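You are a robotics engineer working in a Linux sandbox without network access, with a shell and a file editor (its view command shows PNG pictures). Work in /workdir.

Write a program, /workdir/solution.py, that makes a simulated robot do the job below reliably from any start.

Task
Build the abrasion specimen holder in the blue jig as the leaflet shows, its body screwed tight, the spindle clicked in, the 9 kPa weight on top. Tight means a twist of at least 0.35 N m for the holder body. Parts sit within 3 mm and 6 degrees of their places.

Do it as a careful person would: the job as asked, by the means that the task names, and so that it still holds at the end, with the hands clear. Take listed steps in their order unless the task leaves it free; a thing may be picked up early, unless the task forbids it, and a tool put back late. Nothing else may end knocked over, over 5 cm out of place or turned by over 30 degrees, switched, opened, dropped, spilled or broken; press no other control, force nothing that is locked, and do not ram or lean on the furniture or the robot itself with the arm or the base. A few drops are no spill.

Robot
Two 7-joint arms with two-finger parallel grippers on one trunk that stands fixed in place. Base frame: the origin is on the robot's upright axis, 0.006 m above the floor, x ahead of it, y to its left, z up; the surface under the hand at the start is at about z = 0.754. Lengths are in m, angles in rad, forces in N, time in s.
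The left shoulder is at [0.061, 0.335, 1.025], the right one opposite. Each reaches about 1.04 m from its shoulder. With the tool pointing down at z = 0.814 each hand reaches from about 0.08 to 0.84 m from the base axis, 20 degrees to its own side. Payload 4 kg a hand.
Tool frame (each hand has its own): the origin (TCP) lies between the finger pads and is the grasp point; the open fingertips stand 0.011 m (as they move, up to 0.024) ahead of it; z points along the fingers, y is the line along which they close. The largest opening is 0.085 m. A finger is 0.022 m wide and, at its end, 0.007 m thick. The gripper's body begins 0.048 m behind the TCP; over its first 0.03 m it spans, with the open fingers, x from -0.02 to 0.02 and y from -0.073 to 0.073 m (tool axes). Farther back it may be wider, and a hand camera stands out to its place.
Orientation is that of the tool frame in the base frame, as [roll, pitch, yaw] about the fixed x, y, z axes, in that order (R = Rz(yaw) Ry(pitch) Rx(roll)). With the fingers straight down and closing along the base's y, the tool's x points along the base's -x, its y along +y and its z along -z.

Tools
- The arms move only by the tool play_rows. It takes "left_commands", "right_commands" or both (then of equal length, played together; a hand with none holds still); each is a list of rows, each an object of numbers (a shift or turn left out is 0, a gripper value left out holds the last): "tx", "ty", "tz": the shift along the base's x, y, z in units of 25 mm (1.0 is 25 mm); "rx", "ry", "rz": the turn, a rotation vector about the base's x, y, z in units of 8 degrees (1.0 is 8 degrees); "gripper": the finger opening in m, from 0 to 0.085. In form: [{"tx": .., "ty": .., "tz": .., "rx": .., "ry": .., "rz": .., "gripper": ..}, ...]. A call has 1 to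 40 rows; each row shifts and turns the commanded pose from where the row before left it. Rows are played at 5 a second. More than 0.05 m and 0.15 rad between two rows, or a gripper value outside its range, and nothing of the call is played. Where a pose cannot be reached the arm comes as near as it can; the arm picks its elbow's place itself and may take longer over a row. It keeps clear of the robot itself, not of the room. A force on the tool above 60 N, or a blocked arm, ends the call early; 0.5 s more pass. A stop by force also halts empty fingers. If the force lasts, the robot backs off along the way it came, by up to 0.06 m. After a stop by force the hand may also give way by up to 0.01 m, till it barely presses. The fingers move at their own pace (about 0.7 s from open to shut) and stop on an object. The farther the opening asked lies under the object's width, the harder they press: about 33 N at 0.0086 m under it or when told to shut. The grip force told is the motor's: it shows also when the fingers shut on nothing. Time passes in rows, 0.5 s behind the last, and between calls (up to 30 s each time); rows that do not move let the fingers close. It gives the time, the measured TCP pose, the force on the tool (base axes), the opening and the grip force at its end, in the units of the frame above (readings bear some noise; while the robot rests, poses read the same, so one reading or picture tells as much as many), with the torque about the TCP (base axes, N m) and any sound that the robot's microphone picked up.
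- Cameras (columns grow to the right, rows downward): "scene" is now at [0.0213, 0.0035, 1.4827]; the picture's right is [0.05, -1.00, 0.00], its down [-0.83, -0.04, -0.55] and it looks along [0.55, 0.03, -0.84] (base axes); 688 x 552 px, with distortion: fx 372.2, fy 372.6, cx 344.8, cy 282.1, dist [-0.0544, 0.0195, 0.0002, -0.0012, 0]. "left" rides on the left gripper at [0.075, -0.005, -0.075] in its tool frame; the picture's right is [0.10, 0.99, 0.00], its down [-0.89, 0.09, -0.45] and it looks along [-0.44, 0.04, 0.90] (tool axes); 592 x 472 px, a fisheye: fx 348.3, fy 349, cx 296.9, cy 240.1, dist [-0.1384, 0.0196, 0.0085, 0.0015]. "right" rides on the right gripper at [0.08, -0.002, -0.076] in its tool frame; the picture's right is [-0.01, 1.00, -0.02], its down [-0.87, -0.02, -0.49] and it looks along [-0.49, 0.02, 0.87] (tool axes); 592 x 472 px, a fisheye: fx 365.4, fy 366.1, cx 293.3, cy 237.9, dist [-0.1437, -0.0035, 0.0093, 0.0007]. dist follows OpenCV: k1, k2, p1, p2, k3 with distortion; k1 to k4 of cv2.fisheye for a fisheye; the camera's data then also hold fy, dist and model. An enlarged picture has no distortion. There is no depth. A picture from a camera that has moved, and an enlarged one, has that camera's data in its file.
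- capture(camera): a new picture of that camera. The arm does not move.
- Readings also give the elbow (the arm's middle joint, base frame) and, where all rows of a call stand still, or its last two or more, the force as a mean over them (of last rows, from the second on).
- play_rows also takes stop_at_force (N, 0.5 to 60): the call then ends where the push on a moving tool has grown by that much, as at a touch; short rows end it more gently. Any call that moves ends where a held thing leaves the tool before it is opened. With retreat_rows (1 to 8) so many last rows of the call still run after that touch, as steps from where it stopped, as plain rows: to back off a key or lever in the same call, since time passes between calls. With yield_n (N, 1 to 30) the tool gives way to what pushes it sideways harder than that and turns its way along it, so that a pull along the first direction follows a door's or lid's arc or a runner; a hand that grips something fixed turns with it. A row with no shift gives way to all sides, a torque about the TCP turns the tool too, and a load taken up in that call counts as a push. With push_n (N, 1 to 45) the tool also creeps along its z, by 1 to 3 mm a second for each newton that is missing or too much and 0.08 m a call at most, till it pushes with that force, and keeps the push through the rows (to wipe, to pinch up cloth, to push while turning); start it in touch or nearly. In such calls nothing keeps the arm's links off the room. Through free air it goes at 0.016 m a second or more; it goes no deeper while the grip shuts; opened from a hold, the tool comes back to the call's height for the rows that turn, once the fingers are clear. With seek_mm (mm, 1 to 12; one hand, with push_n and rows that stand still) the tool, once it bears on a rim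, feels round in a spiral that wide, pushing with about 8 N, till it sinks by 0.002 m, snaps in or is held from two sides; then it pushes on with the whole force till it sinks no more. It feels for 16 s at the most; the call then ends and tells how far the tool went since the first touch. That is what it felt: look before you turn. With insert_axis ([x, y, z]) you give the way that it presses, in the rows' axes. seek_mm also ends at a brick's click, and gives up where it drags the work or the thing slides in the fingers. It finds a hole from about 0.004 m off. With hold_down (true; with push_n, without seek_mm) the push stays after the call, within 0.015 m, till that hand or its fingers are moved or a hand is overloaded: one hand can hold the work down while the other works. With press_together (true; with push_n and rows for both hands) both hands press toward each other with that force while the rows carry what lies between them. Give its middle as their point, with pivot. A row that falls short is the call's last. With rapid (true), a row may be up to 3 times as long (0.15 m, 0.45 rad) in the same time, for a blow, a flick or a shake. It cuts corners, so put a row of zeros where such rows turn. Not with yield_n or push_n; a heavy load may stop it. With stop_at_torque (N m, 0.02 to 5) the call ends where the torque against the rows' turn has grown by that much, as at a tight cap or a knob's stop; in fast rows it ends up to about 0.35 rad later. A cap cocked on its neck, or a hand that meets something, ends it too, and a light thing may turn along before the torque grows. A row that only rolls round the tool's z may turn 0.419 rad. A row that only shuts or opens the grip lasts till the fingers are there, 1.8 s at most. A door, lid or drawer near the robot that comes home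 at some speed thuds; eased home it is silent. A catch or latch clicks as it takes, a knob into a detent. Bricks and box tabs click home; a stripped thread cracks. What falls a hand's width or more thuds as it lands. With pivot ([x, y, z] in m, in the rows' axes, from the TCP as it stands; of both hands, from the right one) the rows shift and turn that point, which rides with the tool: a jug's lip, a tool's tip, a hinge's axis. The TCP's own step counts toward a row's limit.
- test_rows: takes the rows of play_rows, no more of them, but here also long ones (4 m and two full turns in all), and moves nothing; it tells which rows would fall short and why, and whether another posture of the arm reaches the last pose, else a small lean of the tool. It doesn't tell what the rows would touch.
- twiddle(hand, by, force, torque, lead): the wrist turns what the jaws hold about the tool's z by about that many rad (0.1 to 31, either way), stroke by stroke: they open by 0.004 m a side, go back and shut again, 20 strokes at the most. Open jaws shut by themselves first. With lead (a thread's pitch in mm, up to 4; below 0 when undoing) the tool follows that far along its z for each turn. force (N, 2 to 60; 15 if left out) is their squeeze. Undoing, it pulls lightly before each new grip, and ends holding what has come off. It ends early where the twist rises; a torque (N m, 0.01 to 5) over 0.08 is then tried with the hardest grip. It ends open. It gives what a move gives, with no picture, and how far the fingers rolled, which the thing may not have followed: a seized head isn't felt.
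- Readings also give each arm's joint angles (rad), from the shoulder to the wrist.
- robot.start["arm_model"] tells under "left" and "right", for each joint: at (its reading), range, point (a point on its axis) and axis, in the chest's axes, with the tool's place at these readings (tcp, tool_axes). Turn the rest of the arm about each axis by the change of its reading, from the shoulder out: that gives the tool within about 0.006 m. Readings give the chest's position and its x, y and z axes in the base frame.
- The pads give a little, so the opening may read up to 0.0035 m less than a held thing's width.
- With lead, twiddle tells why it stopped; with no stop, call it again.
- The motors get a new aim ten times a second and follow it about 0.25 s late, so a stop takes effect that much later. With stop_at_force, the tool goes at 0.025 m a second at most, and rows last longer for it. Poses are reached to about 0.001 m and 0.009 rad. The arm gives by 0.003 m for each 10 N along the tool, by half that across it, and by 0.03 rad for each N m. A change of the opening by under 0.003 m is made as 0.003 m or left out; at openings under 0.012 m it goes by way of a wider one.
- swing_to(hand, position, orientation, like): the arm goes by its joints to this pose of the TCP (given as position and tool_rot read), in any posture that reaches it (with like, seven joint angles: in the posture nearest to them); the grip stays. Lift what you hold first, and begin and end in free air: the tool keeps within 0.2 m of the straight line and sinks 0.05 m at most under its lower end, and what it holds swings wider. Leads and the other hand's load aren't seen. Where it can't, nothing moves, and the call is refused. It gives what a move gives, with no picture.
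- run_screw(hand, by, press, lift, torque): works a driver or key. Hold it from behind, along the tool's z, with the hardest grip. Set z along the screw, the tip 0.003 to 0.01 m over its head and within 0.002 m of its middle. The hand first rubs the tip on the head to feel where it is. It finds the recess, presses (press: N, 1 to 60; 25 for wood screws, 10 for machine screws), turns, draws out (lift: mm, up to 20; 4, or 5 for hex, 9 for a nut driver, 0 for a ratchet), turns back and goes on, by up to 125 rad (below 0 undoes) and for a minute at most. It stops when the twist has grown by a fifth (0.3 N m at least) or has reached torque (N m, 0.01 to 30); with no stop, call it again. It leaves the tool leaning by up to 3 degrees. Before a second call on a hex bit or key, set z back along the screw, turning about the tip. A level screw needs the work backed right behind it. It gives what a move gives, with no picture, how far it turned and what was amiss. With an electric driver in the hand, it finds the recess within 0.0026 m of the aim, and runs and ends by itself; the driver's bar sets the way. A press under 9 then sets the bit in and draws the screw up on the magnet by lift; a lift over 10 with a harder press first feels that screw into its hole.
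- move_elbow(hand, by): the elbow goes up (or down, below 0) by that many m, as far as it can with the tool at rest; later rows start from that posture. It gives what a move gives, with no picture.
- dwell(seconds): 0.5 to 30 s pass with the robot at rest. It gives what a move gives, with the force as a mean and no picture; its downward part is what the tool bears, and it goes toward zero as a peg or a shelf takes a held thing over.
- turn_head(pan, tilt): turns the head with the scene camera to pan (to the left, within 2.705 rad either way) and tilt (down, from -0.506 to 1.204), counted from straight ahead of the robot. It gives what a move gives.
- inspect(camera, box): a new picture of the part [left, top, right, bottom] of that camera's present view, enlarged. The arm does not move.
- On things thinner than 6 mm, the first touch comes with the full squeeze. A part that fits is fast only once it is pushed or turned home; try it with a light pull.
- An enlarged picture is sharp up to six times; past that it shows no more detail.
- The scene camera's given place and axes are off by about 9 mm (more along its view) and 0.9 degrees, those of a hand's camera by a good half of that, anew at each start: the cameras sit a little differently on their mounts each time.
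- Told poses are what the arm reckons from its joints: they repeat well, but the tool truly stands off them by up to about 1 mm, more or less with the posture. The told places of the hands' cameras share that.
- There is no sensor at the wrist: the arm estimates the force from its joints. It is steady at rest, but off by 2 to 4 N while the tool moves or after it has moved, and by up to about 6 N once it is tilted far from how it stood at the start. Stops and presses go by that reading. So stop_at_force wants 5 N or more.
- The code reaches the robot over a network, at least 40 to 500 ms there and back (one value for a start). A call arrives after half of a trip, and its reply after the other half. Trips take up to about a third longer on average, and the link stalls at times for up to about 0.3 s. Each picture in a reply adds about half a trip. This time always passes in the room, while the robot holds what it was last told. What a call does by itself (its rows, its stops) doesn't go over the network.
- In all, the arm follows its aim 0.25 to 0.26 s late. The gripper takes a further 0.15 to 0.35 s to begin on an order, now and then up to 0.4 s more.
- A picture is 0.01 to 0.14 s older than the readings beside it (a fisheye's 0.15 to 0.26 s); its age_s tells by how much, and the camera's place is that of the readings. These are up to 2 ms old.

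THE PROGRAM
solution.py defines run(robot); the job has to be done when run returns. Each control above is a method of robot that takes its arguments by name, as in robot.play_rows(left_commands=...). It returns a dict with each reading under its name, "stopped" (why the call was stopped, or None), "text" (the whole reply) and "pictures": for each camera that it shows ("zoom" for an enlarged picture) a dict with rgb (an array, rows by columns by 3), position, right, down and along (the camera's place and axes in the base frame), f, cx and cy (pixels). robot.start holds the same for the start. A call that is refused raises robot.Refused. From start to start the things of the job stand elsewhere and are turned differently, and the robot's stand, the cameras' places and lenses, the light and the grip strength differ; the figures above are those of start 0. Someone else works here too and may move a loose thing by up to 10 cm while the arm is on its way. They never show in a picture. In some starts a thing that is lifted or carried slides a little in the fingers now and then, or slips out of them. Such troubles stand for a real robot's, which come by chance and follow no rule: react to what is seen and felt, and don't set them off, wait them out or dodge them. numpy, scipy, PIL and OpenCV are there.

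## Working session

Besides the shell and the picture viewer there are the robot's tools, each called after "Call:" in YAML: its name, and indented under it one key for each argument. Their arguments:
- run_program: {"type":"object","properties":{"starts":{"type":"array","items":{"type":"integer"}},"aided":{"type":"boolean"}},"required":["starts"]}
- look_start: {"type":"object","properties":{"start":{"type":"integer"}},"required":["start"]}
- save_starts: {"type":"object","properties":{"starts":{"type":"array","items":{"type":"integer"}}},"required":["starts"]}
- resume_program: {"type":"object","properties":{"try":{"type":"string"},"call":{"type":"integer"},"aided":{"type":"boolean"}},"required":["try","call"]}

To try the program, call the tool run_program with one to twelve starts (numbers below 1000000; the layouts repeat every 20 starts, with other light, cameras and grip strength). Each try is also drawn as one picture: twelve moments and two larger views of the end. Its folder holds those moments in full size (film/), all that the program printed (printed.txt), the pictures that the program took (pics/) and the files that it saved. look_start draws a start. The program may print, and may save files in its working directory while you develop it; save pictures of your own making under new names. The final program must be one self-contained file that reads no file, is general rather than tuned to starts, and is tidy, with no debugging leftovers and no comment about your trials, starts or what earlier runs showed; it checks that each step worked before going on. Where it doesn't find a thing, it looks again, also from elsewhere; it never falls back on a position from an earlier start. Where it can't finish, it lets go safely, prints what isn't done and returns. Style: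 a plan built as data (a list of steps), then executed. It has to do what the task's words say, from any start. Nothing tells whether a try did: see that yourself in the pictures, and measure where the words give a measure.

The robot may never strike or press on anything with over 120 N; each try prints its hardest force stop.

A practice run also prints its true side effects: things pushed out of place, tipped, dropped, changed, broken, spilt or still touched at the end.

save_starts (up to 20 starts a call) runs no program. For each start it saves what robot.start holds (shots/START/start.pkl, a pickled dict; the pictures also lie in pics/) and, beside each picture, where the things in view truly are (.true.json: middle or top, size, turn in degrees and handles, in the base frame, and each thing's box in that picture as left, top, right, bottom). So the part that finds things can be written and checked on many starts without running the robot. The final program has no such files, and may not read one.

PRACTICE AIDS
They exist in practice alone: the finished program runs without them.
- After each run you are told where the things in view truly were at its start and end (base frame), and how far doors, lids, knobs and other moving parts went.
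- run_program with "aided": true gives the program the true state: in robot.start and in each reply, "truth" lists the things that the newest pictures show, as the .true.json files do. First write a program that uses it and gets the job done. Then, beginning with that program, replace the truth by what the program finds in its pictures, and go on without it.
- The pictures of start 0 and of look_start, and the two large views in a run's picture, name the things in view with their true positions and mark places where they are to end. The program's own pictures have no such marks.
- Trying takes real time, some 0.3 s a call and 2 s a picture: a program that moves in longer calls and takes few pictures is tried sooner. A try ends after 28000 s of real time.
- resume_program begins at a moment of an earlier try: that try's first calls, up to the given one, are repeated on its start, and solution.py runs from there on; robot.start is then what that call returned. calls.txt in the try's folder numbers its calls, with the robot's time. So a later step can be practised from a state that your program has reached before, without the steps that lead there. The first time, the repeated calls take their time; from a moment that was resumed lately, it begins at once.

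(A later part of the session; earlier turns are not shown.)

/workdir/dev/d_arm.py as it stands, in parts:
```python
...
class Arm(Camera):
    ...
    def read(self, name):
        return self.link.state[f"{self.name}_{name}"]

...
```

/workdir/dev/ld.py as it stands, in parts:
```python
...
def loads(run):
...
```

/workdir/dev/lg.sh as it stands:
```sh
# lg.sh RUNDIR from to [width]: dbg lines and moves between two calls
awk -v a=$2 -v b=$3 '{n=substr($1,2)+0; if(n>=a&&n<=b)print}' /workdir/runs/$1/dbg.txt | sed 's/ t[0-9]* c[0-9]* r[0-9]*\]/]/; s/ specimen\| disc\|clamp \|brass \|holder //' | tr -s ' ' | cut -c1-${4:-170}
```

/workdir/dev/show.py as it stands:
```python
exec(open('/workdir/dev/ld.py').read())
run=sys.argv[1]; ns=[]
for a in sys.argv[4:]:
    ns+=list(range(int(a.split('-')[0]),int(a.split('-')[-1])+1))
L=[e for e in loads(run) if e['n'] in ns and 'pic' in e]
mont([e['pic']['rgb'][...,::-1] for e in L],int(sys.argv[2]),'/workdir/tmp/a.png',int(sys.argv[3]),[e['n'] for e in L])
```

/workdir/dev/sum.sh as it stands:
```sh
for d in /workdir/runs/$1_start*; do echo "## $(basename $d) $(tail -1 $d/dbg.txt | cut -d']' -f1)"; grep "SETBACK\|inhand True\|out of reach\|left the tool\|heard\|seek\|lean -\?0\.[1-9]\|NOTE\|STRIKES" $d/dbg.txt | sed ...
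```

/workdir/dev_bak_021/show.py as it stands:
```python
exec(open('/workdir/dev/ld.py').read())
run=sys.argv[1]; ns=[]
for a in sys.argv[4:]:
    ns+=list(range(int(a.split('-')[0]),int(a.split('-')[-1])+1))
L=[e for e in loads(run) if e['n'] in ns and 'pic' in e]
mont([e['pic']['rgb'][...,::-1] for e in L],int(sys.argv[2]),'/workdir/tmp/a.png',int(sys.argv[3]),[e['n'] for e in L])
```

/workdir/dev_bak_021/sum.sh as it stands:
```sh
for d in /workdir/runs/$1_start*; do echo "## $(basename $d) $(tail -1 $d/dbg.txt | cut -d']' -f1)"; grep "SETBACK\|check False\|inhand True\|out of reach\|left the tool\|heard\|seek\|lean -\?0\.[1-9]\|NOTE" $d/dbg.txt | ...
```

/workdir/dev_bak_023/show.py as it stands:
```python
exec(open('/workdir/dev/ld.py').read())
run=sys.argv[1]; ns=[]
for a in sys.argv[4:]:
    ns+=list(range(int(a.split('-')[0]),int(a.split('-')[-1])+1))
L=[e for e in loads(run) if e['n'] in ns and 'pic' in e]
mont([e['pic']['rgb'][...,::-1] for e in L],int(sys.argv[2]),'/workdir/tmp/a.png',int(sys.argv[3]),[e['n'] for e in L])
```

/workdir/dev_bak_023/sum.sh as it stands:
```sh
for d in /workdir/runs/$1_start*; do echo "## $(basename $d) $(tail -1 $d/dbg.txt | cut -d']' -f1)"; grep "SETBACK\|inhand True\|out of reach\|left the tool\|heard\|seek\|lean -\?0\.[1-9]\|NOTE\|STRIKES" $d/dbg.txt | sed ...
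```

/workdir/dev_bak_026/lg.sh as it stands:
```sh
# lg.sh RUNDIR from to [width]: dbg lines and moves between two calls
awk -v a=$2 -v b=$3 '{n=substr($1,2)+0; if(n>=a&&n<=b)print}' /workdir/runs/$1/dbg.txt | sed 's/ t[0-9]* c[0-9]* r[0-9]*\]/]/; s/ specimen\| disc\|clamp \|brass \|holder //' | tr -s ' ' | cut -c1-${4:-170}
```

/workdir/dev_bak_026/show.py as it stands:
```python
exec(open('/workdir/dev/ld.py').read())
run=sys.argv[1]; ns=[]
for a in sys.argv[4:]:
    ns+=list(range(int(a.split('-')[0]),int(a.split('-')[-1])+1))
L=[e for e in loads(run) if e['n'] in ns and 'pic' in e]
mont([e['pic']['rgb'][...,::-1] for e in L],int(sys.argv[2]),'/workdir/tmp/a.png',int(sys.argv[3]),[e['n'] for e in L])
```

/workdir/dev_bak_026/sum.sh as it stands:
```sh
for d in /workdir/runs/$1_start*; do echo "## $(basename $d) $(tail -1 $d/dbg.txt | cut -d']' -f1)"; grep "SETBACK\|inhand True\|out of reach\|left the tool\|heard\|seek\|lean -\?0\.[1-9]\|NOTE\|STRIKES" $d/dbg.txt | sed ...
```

Call:
run_program:
  starts: [79,61,63,66,70,62,72,74,76,77]
  aided: false

```text
start 79: the program ran to its end; ended at 634 s after 447 calls; force stops 0; side effects: none; picture: runs/043_start79/film.png
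truly, at the start (base frame, m): clamp ring middle [0.743, 0.183, 0.737], turned -80.0 degrees; cloth specimen middle [0.561, 0.132, 0.755], turned -84.0 degrees; foam disc middle [0.554, 0.2, 0.756], turned -84.0 degrees; brass insert middle [0.451, 0.161, 0.742], turned 20.0 degrees; thin loading weight middle [0.503, -0.008, 0.739], turned -14.0 degrees; holder body middle [0.415, 0.001, 0.749], turned -116.0 degrees; holder spindle middle [0.567, 0.079, 0.801], turned -84.0 degrees; label middle [0.643, 0.489, 0.806], turned -99.0 degrees; label feeder middle [0.687, 0.482, 0.767], turned -99.0 degrees; steel wash pot middle [0.545, -0.248, 0.79], turned -152.0 degrees; disc stand middle [0.56, 0.145, 0.744], turned -84.0 degrees; thick loading weight middle [0.454, -0.303, 0.744], turned -113.0 degrees; blue mailer right inner wall middle [0.606, 0.694, 0.729], turned to 0.0 degrees (shut 90.0, open 0.0); lab bottle middle [0.899, 0.243, 0.802], turned 16.0 degrees; blue mailer right wall top middle [0.616, 0.726, 0.729], turned to 0.0 degrees (shut 90.0, open 0.0)
truly, at the end (base frame, m): clamp ring middle [0.586, -0.064, 0.748], turned -100.0 degrees; thin loading weight middle [0.586, -0.064, 0.865], turned 24.0 degrees; holder body middle [0.586, -0.064, 0.771], turned -12.0 degrees; holder spindle middle [0.586, -0.064, 0.833], turned -93.0 degrees; thick loading weight middle [0.454, -0.303, 0.744], turned -113.0 degrees; label middle [0.643, 0.489, 0.806], turned -99.0 degrees; steel wash pot middle [0.545, -0.248, 0.79], turned -152.0 degrees
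truly, parts that move: blue mailer right inner wall turns from 90 (shut) to 0 (open) degrees: 0 at the start, 0 to 0 on the way, 0 at the end; blue mailer right wall top turns from 90 (shut) to 0 (open) degrees: 0 at the start, 0 to 0 on the way, 0 at the end
While trying to seat the clamp ring in the jig: the clamp ring is not where it was seen.
While trying to put the 9 kPa weight on the spindle: stopped in row 5 (right hand): the held thing left the tool; the commanded pose is now the measured one.
The holder is built.

start 61: the program ran to its end; ended at 1197 s after 702 calls; force stops 0; side effects: none; picture: runs/043_start61/film.png
truly, at the start (base frame, m): clamp ring middle [0.603, -0.068, 0.699], turned -11.0 degrees; cloth specimen middle [0.49, 0.122, 0.715], turned -85.0 degrees; foam disc middle [0.485, 0.183, 0.716], turned -85.0 degrees; brass insert middle [0.494, -0.222, 0.703], turned -42.0 degrees; thin loading weight middle [0.427, -0.06, 0.701], turned 118.0 degrees; holder body middle [0.392, 0.211, 0.71], turned 109.0 degrees; holder spindle middle [0.51, 0.064, 0.755], turned -109.0 degrees; label middle [0.56, 0.423, 0.763], turned -101.0 degrees; leaflet middle [0.802, -0.182, 0.819], turned -112.0 degrees; thick loading weight middle [0.35, -0.326, 0.705], turned -70.0 degrees; disc stand middle [0.489, 0.133, 0.705], turned -85.0 degrees; reagent jar middle [0.656, 0.118, 0.753], turned -123.0 degrees; label feeder middle [0.601, 0.415, 0.726], turned -101.0 degrees
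truly, at the end (base frame, m): clamp ring middle [0.493, -0.095, 0.709], turned 77.0 degrees; thin loading weight middle [0.494, -0.095, 0.82], turned 118.0 degrees; holder body middle [0.493, -0.095, 0.731], turned -82.0 degrees; holder spindle middle [0.493, -0.095, 0.79], turned -118.0 degrees; label middle [0.56, 0.423, 0.763], turned -101.0 degrees; thick loading weight middle [0.35, -0.326, 0.705], turned -70.0 degrees
truly, parts that move: blue mailer right inner wall turns from 90 (shut) to 0 (open) degrees: 0 at the start, 0 to 0 on the way, 0 at the end; blue mailer right wall top turns from 90 (shut) to 0 (open) degrees: 0 at the start, 0 to 0 on the way, 0 at the end; blue mailer right outer wall turns from 90 (shut) to 0 (open) degrees: -0 at the start, -0 to -0 on the way, -0 at the end; blue mailer right front ear turns from 90 (shut) to 0 (open) degrees: -0 at the start, -0 to -0 on the way, -0 at the end
While trying to lay the cloth specimen in the ring: the cloth specimen is not seen between the fingers.
While trying to set the brass insert on the foam: the brass insert is not seen between the fingers.
While trying to set the holder body on the ring: the holder body does not go down into its place.
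While trying to set the holder body on the ring: the holder body does not go down into its place.
While trying to set the holder body on the ring: the holder body does not go down into its place.
The holder is built.

start 63: the program ran to its end; ended at 588 s after 416 calls; force stops 0; side effects: none; picture: runs/043_start63/film.png
truly, at the start (base frame, m): clamp ring middle [0.518, 0.034, 0.703], turned -66.0 degrees; cloth specimen middle [0.625, 0.107, 0.718], turned -108.0 degrees; foam disc middle [0.645, 0.17, 0.719], turned -108.0 degrees; brass insert middle [0.368, -0.268, 0.707], turned -12.0 degrees; thin loading weight middle [0.432, -0.163, 0.704], turned -125.0 degrees; holder body middle [0.503, -0.258, 0.713], turned 96.0 degrees; holder spindle middle [0.609, 0.058, 0.76], turned -108.0 degrees; label middle [0.513, 0.399, 0.767], turned -89.0 degrees; label feeder middle [0.555, 0.4, 0.731], turned -89.0 degrees; conical flask middle [0.671, -0.357, 0.765], turned 27.0 degrees; thick loading weight middle [0.471, -0.345, 0.71], turned -115.0 degrees; disc stand middle [0.629, 0.119, 0.709], turned -108.0 degrees; reagent jar middle [0.836, 0.352, 0.757], turned -34.0 degrees; blue mailer right lid wing middle [0.529, 0.507, 0.696], turned to 0.0 degrees (shut 90.0, open 0.0); blue mailer tuck flap middle [0.648, 0.551, 0.696], turned to -0.0 degrees (shut 90.0, open 0.0); blue mailer right back ear middle [0.455, 0.543, 0.696], turned to 0.0 degrees (shut 90.0, open 0.0)
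truly, at the end (base frame, m): clamp ring middle [0.556, -0.098, 0.712], turned -89.0 degrees; thin loading weight middle [0.556, -0.097, 0.817], turned -115.0 degrees; holder body middle [0.556, -0.098, 0.733], turned -98.0 degrees; holder spindle middle [0.556, -0.098, 0.788], turned -117.0 degrees; label middle [0.513, 0.399, 0.767], turned -89.0 degrees; blue mailer right inner wall middle [0.349, 0.525, 0.696], turned to 0.0 degrees (shut 90.0, open 0.0); blue mailer right wall top middle [0.366, 0.551, 0.696], turned to 0.0 degrees (shut 90.0, open 0.0); thick loading weight middle [0.471, -0.345, 0.71], turned -115.0 degrees; blue mailer right outer wall middle [0.383, 0.578, 0.696], turned to -0.0 degrees (shut 90.0, open 0.0); label feeder middle [0.555, 0.4, 0.731], turned -89.0 degrees; blue mailer right back ear middle [0.455, 0.543, 0.696], turned to 0.0 degrees (shut 90.0, open 0.0); blue mailer right lid wing middle [0.529, 0.507, 0.696], turned to 0.0 degrees (shut 90.0, open 0.0); blue mailer right front ear middle [0.321, 0.629, 0.696], turned to -0.0 degrees (shut 90.0, open 0.0); blue mailer back wall middle [0.516, 0.635, 0.696], turned to -0.0 degrees (shut 90.0, open 0.0); blue mailer middle [0.448, 0.679, 0.696], turned -123.0 degrees
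truly, parts that move: blue mailer right lid wing turns from 90 (shut) to 0 (open) degrees: 0 at the start, 0 to 0 on the way, 0 at the end; blue mailer tuck flap turns from 90 (shut) to 0 (open) degrees: -0 at the start, -0 to -0 on the way, -0 at the end; blue mailer right back ear turns from 90 (shut) to 0 (open) degrees: 0 at the start, 0 to 0 on the way, 0 at the end; blue mailer right inner wall turns from 90 (shut) to 0 (open) degrees: 0 at the start, 0 to 0 on the way, 0 at the end; blue mailer right wall top turns from 90 (shut) to 0 (open) degrees: 0 at the start, 0 to 0 on the way, 0 at the end; blue mailer right outer wall turns from 90 (shut) to 0 (open) degrees: -0 at the start, -0 to -0 on the way, -0 at the end; blue mailer right front ear turns from 90 (shut) to 0 (open) degrees: -0 at the start, -0 to -0 on the way, -0 at the end; blue mailer lid turns from 90 (shut) to 0 (open) degrees: -0 at the start, -0 to -0 on the way, -0 at the end
While trying to seat the clamp ring in the jig: the clamp ring is not where it was seen.
The holder is built.

start 66: the program ran to its end; ended at 572 s after 387 calls; force stops 0; side effects: none; picture: runs/043_start66/film.png
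truly, at the start (base frame, m): clamp ring middle [0.267, 0.023, 0.658], turned 25.0 degrees; cloth specimen middle [0.333, 0.234, 0.673], turned -67.0 degrees; foam disc middle [0.309, 0.289, 0.674], turned -67.0 degrees; brass insert middle [0.215, 0.244, 0.662], turned -118.0 degrees; thin loading weight middle [0.263, 0.101, 0.66], turned 162.0 degrees; holder body middle [0.487, 0.119, 0.668], turned 167.0 degrees; holder spindle middle [0.351, 0.191, 0.713], turned -46.0 degrees; conical flask middle [0.528, 0.51, 0.717], turned 45.0 degrees; leaflet middle [0.658, 0.12, 0.772], turned -82.0 degrees; label feeder middle [0.359, 0.511, 0.685], turned -83.0 degrees; label middle [0.32, 0.506, 0.719], turned -83.0 degrees; thick loading weight middle [0.348, -0.116, 0.664], turned -128.0 degrees; blue mailer right inner wall middle [0.392, 0.648, 0.651], turned to 0.0 degrees (shut 90.0, open 0.0); blue mailer right wall top middle [0.371, 0.669, 0.651], turned to 0.0 degrees (shut 90.0, open 0.0); disc stand middle [0.328, 0.244, 0.664], turned -67.0 degrees; leaflet middle [0.62, 0.818, 0.772], turned -83.0 degrees
truly, at the end (base frame, m): clamp ring middle [0.403, 0.087, 0.668], turned 37.0 degrees; thin loading weight middle [0.403, 0.087, 0.767], turned 132.0 degrees; holder body middle [0.403, 0.087, 0.687], turned -85.0 degrees; holder spindle middle [0.403, 0.087, 0.74], turned -56.0 degrees; label middle [0.32, 0.506, 0.719], turned -83.0 degrees; label feeder middle [0.359, 0.511, 0.685], turned -83.0 degrees; conical flask middle [0.528, 0.51, 0.717], turned 45.0 degrees; disc stand middle [0.328, 0.244, 0.664], turned -67.0 degrees; blue mailer right inner wall middle [0.392, 0.648, 0.651], turned to 0.0 degrees (shut 90.0, open 0.0); blue mailer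 right front ear middle [0.29, 0.642, 0.651], turned to -0.0 degrees (shut 90.0, open 0.0); blue mailer right wall top middle [0.371, 0.669, 0.651], turned to 0.0 degrees (shut 90.0, open 0.0); blue mailer right outer wall middle [0.349, 0.69, 0.651], turned to -0.0 degrees (shut 90.0, open 0.0)
truly, parts that move: blue mailer right inner wall turns from 90 (shut) to 0 (open) degrees: 0 at the start, 0 to 0 on the way, 0 at the end; blue mailer right wall top turns from 90 (shut) to 0 (open) degrees: 0 at the start, 0 to 0 on the way, 0 at the end; blue mailer right front ear turns from 90 (shut) to 0 (open) degrees: -0 at the start, -0 to -0 on the way, -0 at the end; blue mailer right outer wall turns from 90 (shut) to 0 (open) degrees: -0 at the start, -0 to -0 on the way, -0 at the end; blue mailer front wall turns from 90 (shut) to 0 (open) degrees: 0 at the start, 0 to 0 on the way, 0 at the end
The holder is built.

start 70: the program ran to its end; ended at 575 s after 399 calls; force stops 0; side effects: none; picture: runs/043_start70/film.png
truly, at the start (base frame, m): clamp ring middle [0.398, -0.009, 0.768], turned 168.0 degrees; cloth specimen middle [0.511, 0.237, 0.784], turned -88.0 degrees; foam disc middle [0.508, 0.303, 0.784], turned -88.0 degrees; brass insert middle [0.609, -0.184, 0.773], turned -96.0 degrees; thin loading weight middle [0.442, 0.364, 0.77], turned 66.0 degrees; holder body middle [0.557, 0.112, 0.779], turned -2.0 degrees; holder spindle middle [0.497, 0.173, 0.82], turned -29.0 degrees; label middle [0.476, 0.525, 0.832], turned -89.0 degrees; label feeder middle [0.517, 0.526, 0.796], turned -89.0 degrees; thick loading weight middle [0.433, -0.211, 0.776], turned -148.0 degrees; disc stand middle [0.51, 0.249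, 0.774], turned -88.0 degrees; blue mailer right inner wall middle [0.537, 0.65, 0.761], turned to 0.0 degrees (shut 90.0, open 0.0); blue mailer right front ear middle [0.436, 0.684, 0.761], turned to -0.0 degrees (shut 90.0, open 0.0); blue mailer right wall top middle [0.525, 0.679, 0.761], turned to 0.0 degrees (shut 90.0, open 0.0); conical flask middle [0.746, 0.418, 0.83], turned 172.0 degrees; blue mailer right outer wall middle [0.512, 0.708, 0.761], turned to -0.0 degrees (shut 90.0, open 0.0)
truly, at the end (base frame, m): clamp ring middle [0.518, 0.028, 0.778], turned 149.0 degrees; thin loading weight middle [0.518, 0.028, 0.881], turned 26.0 degrees; holder body middle [0.518, 0.028, 0.798], turned -45.0 degrees; holder spindle middle [0.518, 0.028, 0.853], turned -39.0 degrees; label middle [0.476, 0.525, 0.832], turned -89.0 degrees; label feeder middle [0.517, 0.526, 0.796], turned -89.0 degrees
truly, parts that move: blue mailer right inner wall turns from 90 (shut) to 0 (open) degrees: 0 at the start, 0 to 0 on the way, 0 at the end; blue mailer right front ear turns from 90 (shut) to 0 (open) degrees: -0 at the start, -0 to -0 on the way, -0 at the end; blue mailer right wall top turns from 90 (shut) to 0 (open) degrees: 0 at the start, 0 to 0 on the way, 0 at the end; blue mailer right outer wall turns from 90 (shut) to 0 (open) degrees: -0 at the start, -0 to -0 on the way, -0 at the end; blue mailer right back ear turns from 90 (shut) to 0 (open) degrees: 0 at the start, 0 to 0 on the way, 0 at the end; blue mailer front wall turns from 90 (shut) to 0 (open) degrees: -0 at the start, -0 to -0 on the way, -0 at the end
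While trying to lay the cloth specimen in the ring: the cloth specimen is not seen between the fingers.
The holder is built.

start 62: the program ran to its end; ended at 778 s after 415 calls; force stops 0; side effects: none; picture: runs/043_start62/film.png
truly, at the start (base frame, m): clamp ring middle [0.257, 0.02, 0.835], turned 139.0 degrees; cloth specimen middle [0.447, 0.183, 0.852], turned -79.0 degrees; foam disc middle [0.434, 0.245, 0.853], turned -79.0 degrees; brass insert middle [0.297, -0.084, 0.839], turned -25.0 degrees; thin loading weight middle [0.407, -0.152, 0.837], turned -60.0 degrees; holder body middle [0.344, 0.289, 0.846], turned -141.0 degrees; holder spindle middle [0.437, 0.114, 0.892], turned 10.0 degrees; thick loading weight middle [0.301, -0.278, 0.842], turned -60.0 degrees; lab beaker middle [0.47, -0.375, 0.876], turned 148.0 degrees; disc stand middle [0.444, 0.194, 0.842], turned -79.0 degrees; leaflet middle [0.721, -0.028, 0.967], turned -98.0 degrees; label middle [0.499, 0.532, 0.905], turned -100.0 degrees; label feeder middle [0.544, 0.524, 0.865], turned -100.0 degrees
truly, at the end (base frame, m): clamp ring middle [0.438, -0.026, 0.846], turned 139.0 degrees; thin loading weight middle [0.438, -0.026, 0.96], turned -49.0 degrees; holder body middle [0.438, -0.026, 0.868], turned -73.0 degrees; holder spindle middle [0.438, -0.026, 0.929], turned 0.0 degrees; label middle [0.499, 0.532, 0.905], turned -100.0 degrees; lab beaker middle [0.47, -0.375, 0.876], turned 148.0 degrees; label feeder middle [0.544, 0.524, 0.865], turned -100.0 degrees; thick loading weight middle [0.301, -0.278, 0.842], turned -60.0 degrees; disc stand middle [0.444, 0.194, 0.842], turned -79.0 degrees
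While trying to seat the clamp ring in the jig: the clamp ring is not where it was seen.
The holder is built.

start 72: the program ran to its end; ended at 729 s after 435 calls; force stops 0; side effects: none; picture: runs/043_start72/film.png
truly, at the start (base frame, m): clamp ring middle [0.492, 0.084, 0.729], turned -48.0 degrees; cloth specimen middle [0.689, 0.102, 0.743], turned -79.0 degrees; foam disc middle [0.677, 0.163, 0.743], turned -79.0 degrees; brass insert middle [0.423, -0.07, 0.732], turned -24.0 degrees; thin loading weight middle [0.468, -0.147, 0.73], turned 2.0 degrees; holder body middle [0.687, -0.052, 0.738], turned -148.0 degrees; holder spindle middle [0.699, 0.053, 0.78], turned -79.0 degrees; reagent jar middle [0.597, -0.212, 0.782], turned -119.0 degrees; thick loading weight middle [0.476, -0.248, 0.735], turned -91.0 degrees; leaflet middle [0.842, -0.101, 0.845], turned -101.0 degrees; disc stand middle [0.687, 0.113, 0.734], turned -79.0 degrees; label middle [0.672, 0.388, 0.791], turned -104.0 degrees
truly, at the end (base frame, m): clamp ring middle [0.593, -0.052, 0.737], turned -46.0 degrees; thin loading weight middle [0.592, -0.052, 0.831], turned -18.0 degrees; holder body middle [0.593, -0.052, 0.756], turned 70.0 degrees; holder spindle middle [0.593, -0.052, 0.806], turned -89.0 degrees
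truly, parts that move: blue mailer right inner wall turns from 90 (shut) to 0 (open) degrees: 0 at the start, 0 to 0 on the way, 0 at the end; blue mailer right wall top turns from 90 (shut) to 0 (open) degrees: 0 at the start, 0 to 0 on the way, 0 at the end; blue mailer right outer wall turns from 90 (shut) to 0 (open) degrees: -0 at the start, -0 to -0 on the way, -0 at the end; blue mailer right back ear turns from 90 (shut) to 0 (open) degrees: 0 at the start, 0 to 0 on the way, 0 at the end
While trying to set the brass insert on the foam: the brass insert is not where it was seen.
The holder is built.

start 74: the program ran to its end; ended at 546 s after 355 calls; force stops 0; side effects: none; picture: runs/043_start74/film.png
truly, at the start (base frame, m): clamp ring middle [0.447, -0.11, 0.701], turned 49.0 degrees; cloth specimen middle [0.621, -0.041, 0.716], turned -112.0 degrees; foam disc middle [0.644, 0.017, 0.717], turned -112.0 degrees; brass insert middle [0.399, -0.25, 0.705], turned -73.0 degrees; thin loading weight middle [0.514, -0.4, 0.703], turned 172.0 degrees; holder body middle [0.391, -0.369, 0.711], turned -141.0 degrees; holder spindle middle [0.603, -0.087, 0.757], turned -112.0 degrees; thick loading weight middle [0.403, -0.465, 0.708], turned -136.0 degrees; blue mailer right front ear middle [0.547, 0.528, 0.694], turned to -0.0 degrees (shut 90.0, open 0.0); blue mailer front wall middle [0.575, 0.632, 0.694], turned to 0.0 degrees (shut 90.0, open 0.0); blue mailer right outer wall middle [0.619, 0.499, 0.694], turned to -0.0 degrees (shut 90.0, open 0.0); blue mailer right wall top middle [0.611, 0.469, 0.694], turned to 0.0 degrees (shut 90.0, open 0.0); leaflet middle [0.737, -0.376, 0.818], turned -112.0 degrees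; blue mailer right inner wall middle [0.603, 0.44, 0.694], turned to 0.0 degrees (shut 90.0, open 0.0); blue mailer middle [0.65, 0.611, 0.694], turned -106.0 degrees; blue mailer right back ear middle [0.696, 0.487, 0.694], turned to 0.0 degrees (shut 90.0, open 0.0)
truly, at the end (base frame, m): clamp ring middle [0.523, -0.234, 0.711], turned 15.0 degrees; thin loading weight middle [0.524, -0.234, 0.812], turned -178.0 degrees; holder body middle [0.523, -0.234, 0.731], turned 159.0 degrees; holder spindle middle [0.523, -0.234, 0.785], turned -121.0 degrees; thick loading weight middle [0.403, -0.465, 0.708], turned -136.0 degrees
truly, parts that move: blue mailer right front ear turns from 90 (shut) to 0 (open) degrees: -0 at the start, -0 to -0 on the way, -0 at the end; blue mailer front wall turns from 90 (shut) to 0 (open) degrees: 0 at the start, 0 to 0 on the way, 0 at the end; blue mailer right outer wall turns from 90 (shut) to 0 (open) degrees: -0 at the start, -0 to -0 on the way, -0 at the end; blue mailer right wall top turns from 90 (shut) to 0 (open) degrees: 0 at the start, 0 to 0 on the way, 0 at the end; blue mailer right inner wall turns from 90 (shut) to 0 (open) degrees: 0 at the start, 0 to 0 on the way, 0 at the end; blue mailer right back ear turns from 90 (shut) to 0 (open) degrees: 0 at the start, 0 to 0 on the way, 0 at the end
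The holder is built.

start 76: the program ran to its end; ended at 697 s after 449 calls; force stops 0; side effects: none; picture: runs/043_start76/film.png
truly, at the start (base frame, m): clamp ring middle [0.461, 0.168, 0.777], turned -139.0 degrees; cloth specimen middle [0.623, 0.084, 0.795], turned -106.0 degrees; foam disc middle [0.64, 0.146, 0.796], turned -106.0 degrees; brass insert middle [0.445, 0.079, 0.782], turned 111.0 degrees; thin loading weight middle [0.584, -0.198, 0.779], turned 132.0 degrees; holder body middle [0.516, -0.14, 0.789], turned -35.0 degrees; holder spindle middle [0.595, 0.048, 0.837], turned 82.0 degrees; conical flask middle [0.563, 0.263, 0.843], turned -61.0 degrees; label middle [0.504, 0.395, 0.846], turned -81.0 degrees; disc stand middle [0.626, 0.096, 0.784], turned -106.0 degrees; label feeder middle [0.548, 0.402, 0.806], turned -81.0 degrees; thick loading weight middle [0.573, -0.319, 0.784], turned -128.0 degrees; blue mailer right lid wing middle [0.549, 0.509, 0.769], turned to 0.0 degrees (shut 90.0, open 0.0); leaflet middle [0.85, 0.001, 0.906], turned -78.0 degrees; blue mailer right inner wall middle [0.355, 0.491, 0.769], turned to 0.0 degrees (shut 90.0, open 0.0); blue mailer right back ear middle [0.464, 0.532, 0.769], turned to 0.0 degrees (shut 90.0, open 0.0)
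truly, at the end (base frame, m): clamp ring middle [0.609, -0.079, 0.788], turned 157.0 degrees; thin loading weight middle [0.609, -0.078, 0.908], turned 112.0 degrees; holder body middle [0.609, -0.079, 0.812], turned -172.0 degrees; holder spindle middle [0.609, -0.079, 0.876], turned 73.0 degrees; label middle [0.504, 0.395, 0.846], turned -81.0 degrees; blue mailer right inner wall middle [0.355, 0.491, 0.769], turned to 0.0 degrees (shut 90.0, open 0.0); blue mailer right wall top middle [0.367, 0.523, 0.769], turned to 0.0 degrees (shut 90.0, open 0.0); blue mailer right outer wall middle [0.38, 0.555, 0.769], turned to -0.0 degrees (shut 90.0, open 0.0); label feeder middle [0.548, 0.402, 0.806], turned -81.0 degrees; blue mailer right back ear middle [0.464, 0.532, 0.769], turned to 0.0 degrees (shut 90.0, open 0.0); blue mailer right front ear middle [0.304, 0.596, 0.769], turned to -0.0 degrees (shut 90.0, open 0.0); conical flask middle [0.564, 0.275, 0.843], turned -61.0 degrees; blue mailer right lid wing middle [0.549, 0.509, 0.769], turned to 0.0 degrees (shut 90.0, open 0.0); thick loading weight middle [0.573, -0.319, 0.784], turned -128.0 degrees; blue mailer middle [0.429, 0.675, 0.769], turned -112.0 degrees
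truly, parts that move: blue mailer right lid wing turns from 90 (shut) to 0 (open) degrees: 0 at the start, 0 to 0 on the way, 0 at the end; blue mailer right inner wall turns from 90 (shut) to 0 (open) degrees: 0 at the start, 0 to 0 on the way, 0 at the end; blue mailer right back ear turns from 90 (shut) to 0 (open) degrees: 0 at the start, 0 to 0 on the way, 0 at the end; blue mailer right wall top turns from 90 (shut) to 0 (open) degrees: 0 at the start, 0 to 0 on the way, 0 at the end; blue mailer right outer wall turns from 90 (shut) to 0 (open) degrees: -0 at the start, -0 to -0 on the way, -0 at the end; blue mailer right front ear turns from 90 (shut) to 0 (open) degrees: -0 at the start, -0 to -0 on the way, -0 at the end; blue mailer tuck flap turns from 90 (shut) to 0 (open) degrees: -0 at the start, -0 to -0 on the way, -0 at the end
While trying to lay the foam disc on the cloth: the hand did not get to its place.
While trying to set the brass insert on the foam: the brass insert is not where it was seen.
The holder is built.

start 77: the program ran to its end; ended at 632 s after 382 calls; force stops 0; side effects: none; picture: runs/043_start77/film.png
truly, at the start (base frame, m): clamp ring middle [0.447, -0.01, 0.713], turned 11.0 degrees; cloth specimen middle [0.502, 0.118, 0.727], turned -81.0 degrees; foam disc middle [0.493, 0.179, 0.728], turned -81.0 degrees; brass insert middle [0.633, -0.077, 0.717], turned 71.0 degrees; thin loading weight middle [0.392, -0.269, 0.715], turned -179.0 degrees; holder body middle [0.612, -0.25, 0.722], turned 152.0 degrees; holder spindle middle [0.51, 0.07, 0.764], turned -81.0 degrees; label middle [0.56, 0.372, 0.775], turned -93.0 degrees; disc stand middle [0.501, 0.129, 0.719], turned -81.0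 degrees; thick loading weight middle [0.476, -0.261, 0.719], turned -137.0 degrees; label feeder middle [0.6, 0.37, 0.74], turned -93.0 degrees; blue mailer right front ear middle [0.498, 0.496, 0.707], turned to -0.0 degrees (shut 90.0, open 0.0); blue mailer right inner wall middle [0.601, 0.489, 0.707], turned to 0.0 degrees (shut 90.0, open 0.0); blue mailer right wall top middle [0.583, 0.512, 0.707], turned to 0.0 degrees (shut 90.0, open 0.0); blue mailer right outer wall middle [0.564, 0.536, 0.707], turned to -0.0 degrees (shut 90.0, open 0.0)
truly, at the end (base frame, m): clamp ring middle [0.569, -0.058, 0.722], turned 26.0 degrees; thin loading weight middle [0.57, -0.059, 0.815], turned -120.0 degrees; holder body middle [0.569, -0.058, 0.74], turned -88.0 degrees; holder spindle middle [0.569, -0.058, 0.79], turned -91.0 degrees; label middle [0.56, 0.372, 0.775], turned -93.0 degrees; blue mailer right front ear middle [0.498, 0.496, 0.707], turned to -0.0 degrees (shut 90.0, open 0.0); blue mailer front wall middle [0.432, 0.579, 0.707], turned to 0.0 degrees (shut 90.0, open 0.0); thick loading weight middle [0.476, -0.261, 0.719], turned -137.0 degrees; label feeder middle [0.6, 0.37, 0.74], turned -93.0 degrees; blue mailer left front ear middle [0.368, 0.663, 0.707], turned to -0.0 degrees (shut 90.0, open 0.0); blue mailer right outer wall middle [0.564, 0.536, 0.707], turned to -0.0 degrees (shut 90.0, open 0.0); blue mailer middle [0.493, 0.626, 0.707], turned -52.0 degrees
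truly, parts that move: blue mailer right front ear turns from 90 (shut) to 0 (open) degrees: -0 at the start, -0 to -0 on the way, -0 at the end; blue mailer right inner wall turns from 90 (shut) to 0 (open) degrees: 0 at the start, 0 to 0 on the way, 0 at the end; blue mailer right wall top turns from 90 (shut) to 0 (open) degrees: 0 at the start, 0 to 0 on the way, 0 at the end; blue mailer right outer wall turns from 90 (shut) to 0 (open) degrees: -0 at the start, -0 to -0 on the way, -0 at the end; blue mailer front wall turns from 90 (shut) to 0 (open) degrees: 0 at the start, 0 to 0 on the way, 0 at the end; blue mailer left front ear turns from 90 (shut) to 0 (open) degrees: -0 at the start, -0 to -0 on the way, -0 at the end; blue mailer right back ear turns from 90 (shut) to 0 (open) degrees: 0 at the start, 0 to 0 on the way, 0 at the end
The holder is built.
```

```bash
cd /workdir && cp -r dev dev_bak_043 && sh dev/sum.sh 043 14 170 | grep -v "heard.*snap\|heard.*click"; for d in runs/043_*; do echo $d $(grep outline $d/dbg.txt | awk '{printf "%s%s ", substr($6,1,1),$7}'); done
```

```text
## 043_start61 [699 t1185 c48 r1904
[147 t207] SETBACK the cloth is not seen  [lay_in, line_up, see_in_hand]
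[264 t390]   call {push_n: 10, seek_mm: 3, insert_axis: [0, 0, -1]} [the right tool went since the first touch: [0.0012, -0.0021, -0.0037]]
[268 t394] inhand True insert m0.52 at [ 509.  -100.2  745. ] tilt 11.0 w0.956 t1.028 held [16.63  0.1  30.64] near 0.42 wide 0.52 open 0.0133 32.5
[270 t396] SETBACK the insert is not seen  [set_in, lower, line_up, see_in_hand]
[314 t474]   call {push_n: 10, seek_mm: 3, insert_axis: [0, 0, -1]} [the right tool went since the first touch: [0.0013, 0.0006, -0.0018]]
[363 t548]   call {push_n: 10, seek_mm: 3, insert_axis: [0, 0, -1]} [the left tool went since the first touch: [-0.0015, 0.0011, 0.0005], stopped in row 2 (left hand): it
[372 t575]   call {push_n: 10, seek_mm: 3, insert_axis: [0, 0, -1]} [the left tool went since the first touch: [-0.0019, 0.0002, 0.0005], stopped in row 2 (left hand): it
[382 t596]   call {push_n: 10, seek_mm: 3, insert_axis: [0, 0, -1]} [the left tool went since the first touch: [-0.0012, 0.0015, 0.0005], stopped in row 2 (left hand): it
[383 t598] SETBACK the body does not go down into its place [set_in, lower]
[433 t676]   call {push_n: 10, seek_mm: 3, insert_axis: [0, 0, -1]} [the left tool went since the first touch: [-0.0084, -0.001, 0.0]]
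[441 t704]   call {push_n: 10, seek_mm: 3, insert_axis: [0, 0, -1]} [the left tool went since the first touch: [0.0007, 0.0024, -0.0004]]
[448 t722]   call {push_n: 10, seek_mm: 3, insert_axis: [0, 0, -1]} [the left tool went since the first touch: [-0.0011, 0.0013, -0.0072], stopped in row 2 (left hand): i
[449 t724] SETBACK the body does not go down into its place [set_in, lower]
[504 t815]   call {push_n: 10, seek_mm: 3, insert_axis: [0, 0, -1]} [the left tool went since the first touch: [0.0016, 0.0006, -0.0073], stopped in row 2 (left hand): it
## 043_start62 [412 t770 c38 r897
[99 t185] SETBACK the ring is not where it was seen [set_in, fetch, measure]
## 043_start63 [413 t581 c39 r756
[98 t130] SETBACK the ring is not where it was seen [set_in, fetch, measure]
## 043_start66 [384 t562 c33 r739
[175 t227] grasp left roll 2.25 lean 0.15 at 0  awk 0.22 
[180 t234] grasp left roll 2.25 lean 0.15 at 0  awk 0.21 
[210 t273] grasp left roll -0.11 lean -0.30 at 23  awk 0.71 
[218 t293] grasp left roll -0.11 lean -0.30 at 23  awk 0.75 
## 043_start70 [396 t568 c34 r716
[147 t189] SETBACK the cloth is not seen  [lay_in, line_up, see_in_hand]
## 043_start72 [432 t721 c34 r873
[220 t349] SETBACK the insert is not where it was seen [set_in, fetch, measure]
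[359 t599] grasp left roll 2.10 lean -0.15 at 81  awk 0.19 
[364 t610] grasp left roll 1.92 lean -0.15 at 81  awk 0.20 
## 043_start74 [352 t539 c27 r692
## 043_start76 [446 t690 c37 r859
[138 t201] grasp left roll 1.74 lean -0.15 at -1  awk 0.10 
[174 t257] SETBACK the hand did not get to its place [lay_in, fetch, measure, close_views, travel, move]
[231 t340] SETBACK the insert is not where it was seen [set_in, fetch, measure]
## 043_start77 [379 t622 c33 r757
## 043_start79 [444 t627 c41 r813
[106 t132] SETBACK the ring is not where it was seen [set_in, fetch, measure]
[133 t159] grasp left roll 1.41 lean 0.15 at 13  awk 0.17 
[137 t168] grasp left roll 1.41 lean 0.15 at 13  awk 0.22 
[400 t564]   call {} [stopped in row 5 (right hand): the held thing left the tool]
[400 t564] SETBACK stopped in row 5 (right hand): the held thing left the tool; the commanded pose is now the measured one [set_in, lower, line_up, travel, move]
runs/043_start61 T0.07 T0.07 F0.04 F0.04 T0.01 T0.01 T0.05
runs/043_start62 T0.02 T0.02 T0.01 T0.01 T0.01 T0.03
runs/043_start63 T-0.01 T-0.01 T-0.01 T-0.02 T-0.02 T-0.01
runs/043_start66 T-0.04 T-0.04 T-0.09 T0.01 T0.01 T0.02
runs/043_start70 T-0.03 T-0.03 F0.01 F0.01 T-0.01 T-0.01 T0.01
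runs/043_start72 T0.01 T0.01 T0.02 T-0.00 T-0.01 T-0.01
runs/043_start74 T-0.05 T-0.05 T-0.07 T-0.01 T-0.01 T0.01
runs/043_start76 T0.08 T0.08 T0.07 T0.00 T0.00 T0.03
runs/043_start77 T0.01 T0.01 T0.01 T-0.00 T-0.01 T0.02
runs/043_start79 T0.03 T0.04 T0.03 T-0.01 T-0.01 T-0.01
```

```bash
cd /workdir && python dev/show.py 043_start61 6 250 142 147 148 && cp tmp/a.png tmp/b.png; sh dev/lg.sh 043_start61 147 330 150 | grep -v "confirm\|locate\|grasp"; python - <<'EOF'
exec(open('/workdir/dev/ld.py').read())
for r in ('043_start61','043_start70'):
    print([ (e['n'],e['cam'][0]) for e in loads(r) if e.get('kind')=='zoom' and e['cam']!='scene' and 138<e['n']<(700 if r.endswith('61') else 170)])
EOF
```

```text
[147] outline False 0.04
[147] SETBACK the cloth is not seen between the fingers ['lay_in', 'line_up', 'see_in_hand']
[148] outline False 0.04
[158] check False cloth m0.41 at [494.3 -96.4 703. ] tilt 0.0 w0.958 t1.025 off [ 0.29 -1.18 0.01]
[176] check True cloth m0.49 at [493.5 -95.9 703.1] tilt 0.0 w0.958 t1.025 off [-0.47 -0.68 0.05]
[176] == lay the foam on the cloth
[187] measure foam m0.96 at [484.8 183.3 714.4] tilt 0.0 w0.958 t1.023
[198] outline True 0.01
[198] inhand False foam m0.96 at [485. 183.2 723.7] tilt 0.0 w0.958 t1.023 held [ 0.58 0. 18.19] near 0.96 wide 0.20 open 0.0352 0.2
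[199] outline True 0.01
[203] outline True 0.05
[203] inhand False foam m0.96 at [493.2 -95. 737.9] tilt 0.3 w0.958 t1.023 held [ 0.58 0. 18.19] near 0.96 wide 0.20 open 0.0352 0.1
[208] release [2.7, -0.5, 1.8] 0.0352
[212] check False foam m0.43 at [492.5 -95.1 704.3] tilt 0.0 w0.958 t1.025 off [-1.48 0.09 -0.25]
[231] check True foam m0.44 at [492.2 -94.3 704.3] tilt 0.0 w0.958 t1.025 off [-1.86 0.9 -0.26]
[231] == set the insert on the foam
[243] measure insert m0.82 at [ 494.9 -222.1 689.9] tilt 0.0 w0.956 t1.028
[252] inhand False insert m0.80 at [ 495.4 -221.3 709.9] tilt 0.1 w0.956 t1.028 held [ 0.16 0.15 38.01] near 0.80 wide 0.66 open 0.0133 33.0
[255] inhand False insert m0.77 at [494.4 -94.3 737.8] tilt 0.2 w0.956 t1.028 held [-0.07 -0.14 38.02] near 0.77 wide 0.76 open 0.0133 32.3
[263] call {'stop_at_force': 7} ['stopped in row 8 (right hand): force']
[264] call {'push_n': 10, 'seek_mm': 3, 'insert_axis': [0, 0, -1]} ['the right tool went since the first touch: [0.0012, -0.0021, -0.0037]']
[268] inhand True insert m0.52 at [ 509. -100.2 745. ] tilt 11.0 w0.956 t1.028 held [16.63 0.1 30.64] near 0.42 wide 0.52 open 0.0133 32.5
[270] SETBACK the insert is not seen between the fingers ['set_in', 'lower', 'line_up', 'see_in_hand']
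[274] call {'stop_at_force': 7} ['stopped in row 12 (right hand): force']
[274] release [-1.0, 0.8, 0.5] 0.0133
[285] check False insert m0.38 at [493.3 -96.4 708.5] tilt 0.7 w0.958 t1.026 off [-0.56 -1.27 0.87]
[297] measure insert m0.82 at [ 484.5 -213. 689.7] tilt 0.0 w0.959 t1.024
[305] inhand False insert m0.82 at [ 484.5 -213.2 709.6] tilt 0.1 w0.959 t1.024 held [-0.43 0.08 37.85] near 0.82 wide 0.83 open 0.0133 33.1
[308] inhand False insert m0.79 at [493.3 -95.1 737.8] tilt 0.5 w0.959 t1.024 held [-0.26 0.17 37.85] near 0.79 wide 0.79 open 0.0133 32.8
[313] call {'stop_at_force': 7} ['stopped in row 9 (right hand): force']
[314] call {'push_n': 10, 'seek_mm': 3, 'insert_axis': [0, 0, -1]} ['the right tool went since the first touch: [0.0013, 0.0006, -0.0018]']
[318] inhand False insert m0.77 at [493.8 -94.2 738.8] tilt 2.8 w0.959 t1.024 held [-1.04 -0.07 37.83] near 0.66 wide 0.77 open 0.0133 33.9
[322] call {'stop_at_force': 7} ['stopped in row 13 (right hand): force']
[322] lowered [0.01 0.43 0.24] [-0.3, 0.6, 1.2]
[322] release [-0.3, 0.6, 1.2] 0.0133
[325] check True insert m0.84 at [493.8 -94.9 708. ] tilt 0.3 w0.958 t1.025 off [-0.3 0.39 0.34]
[325] == set the body on the ring
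[(142, 'l'), (143, 'l'), (147, 'l'), (148, 'l'), (158, 'r'), (176, 'r'), (185, 'l'), (187, 'l'), (198, 'l'), (199, 'l'), (203, 'l'), (212, 'l'), (231, 'l'), (241, 'r'), (243, 'r'), (252, 'r'), (255, 'r'), (268, 'r'), (270, 'r'), (285, 'r'), (295, 'r'), (297, 'r'), (305, 'r'), (308, 'r'), (318, 'r'), (325, 'r'), (334, 'l'), (336, 'l'), (352, 'l'), (356, 'l'), (367, 'l'), (376, 'l'), (400, 'r'), (409, 'l'), (411, 'l'), (423, 'l'), (427, 'l'), (437, 'l'), (445, 'l'), (467, 'r'), (476, 'l'), (479, 'l'), (493, 'l'), (497, 'l'), (508, 'l'), (516, 'l'), (538, 'r'), (547, 'l'), (549, 'l'), (557, 'l'), (561, 'l'), (569, 'l'), (579, 'l'), (586, 'l'), (626, 'l'), (636, 'l'), (638, 'l'), (649, 'l'), (652, 'l'), (658, 'l'), (668, 'l'), (677, 'r'), (680, 'r'), (690, 'r'), (693, 'r'), (699, 'r')]
[(142, 'l'), (143, 'l'), (147, 'l'), (148, 'l'), (159, 'l'), (169, 'l')]
```

```bash
cd /workdir && python dev/show.py 043_start61 6 260 142 147 158 176 212 231 268 285 325 367 400 467 538 586 626 658 && cp tmp/a.png tmp/b.png && python dev/show.py 043_start70 4 260 142 147 148 159
```

```text
(no output)
```

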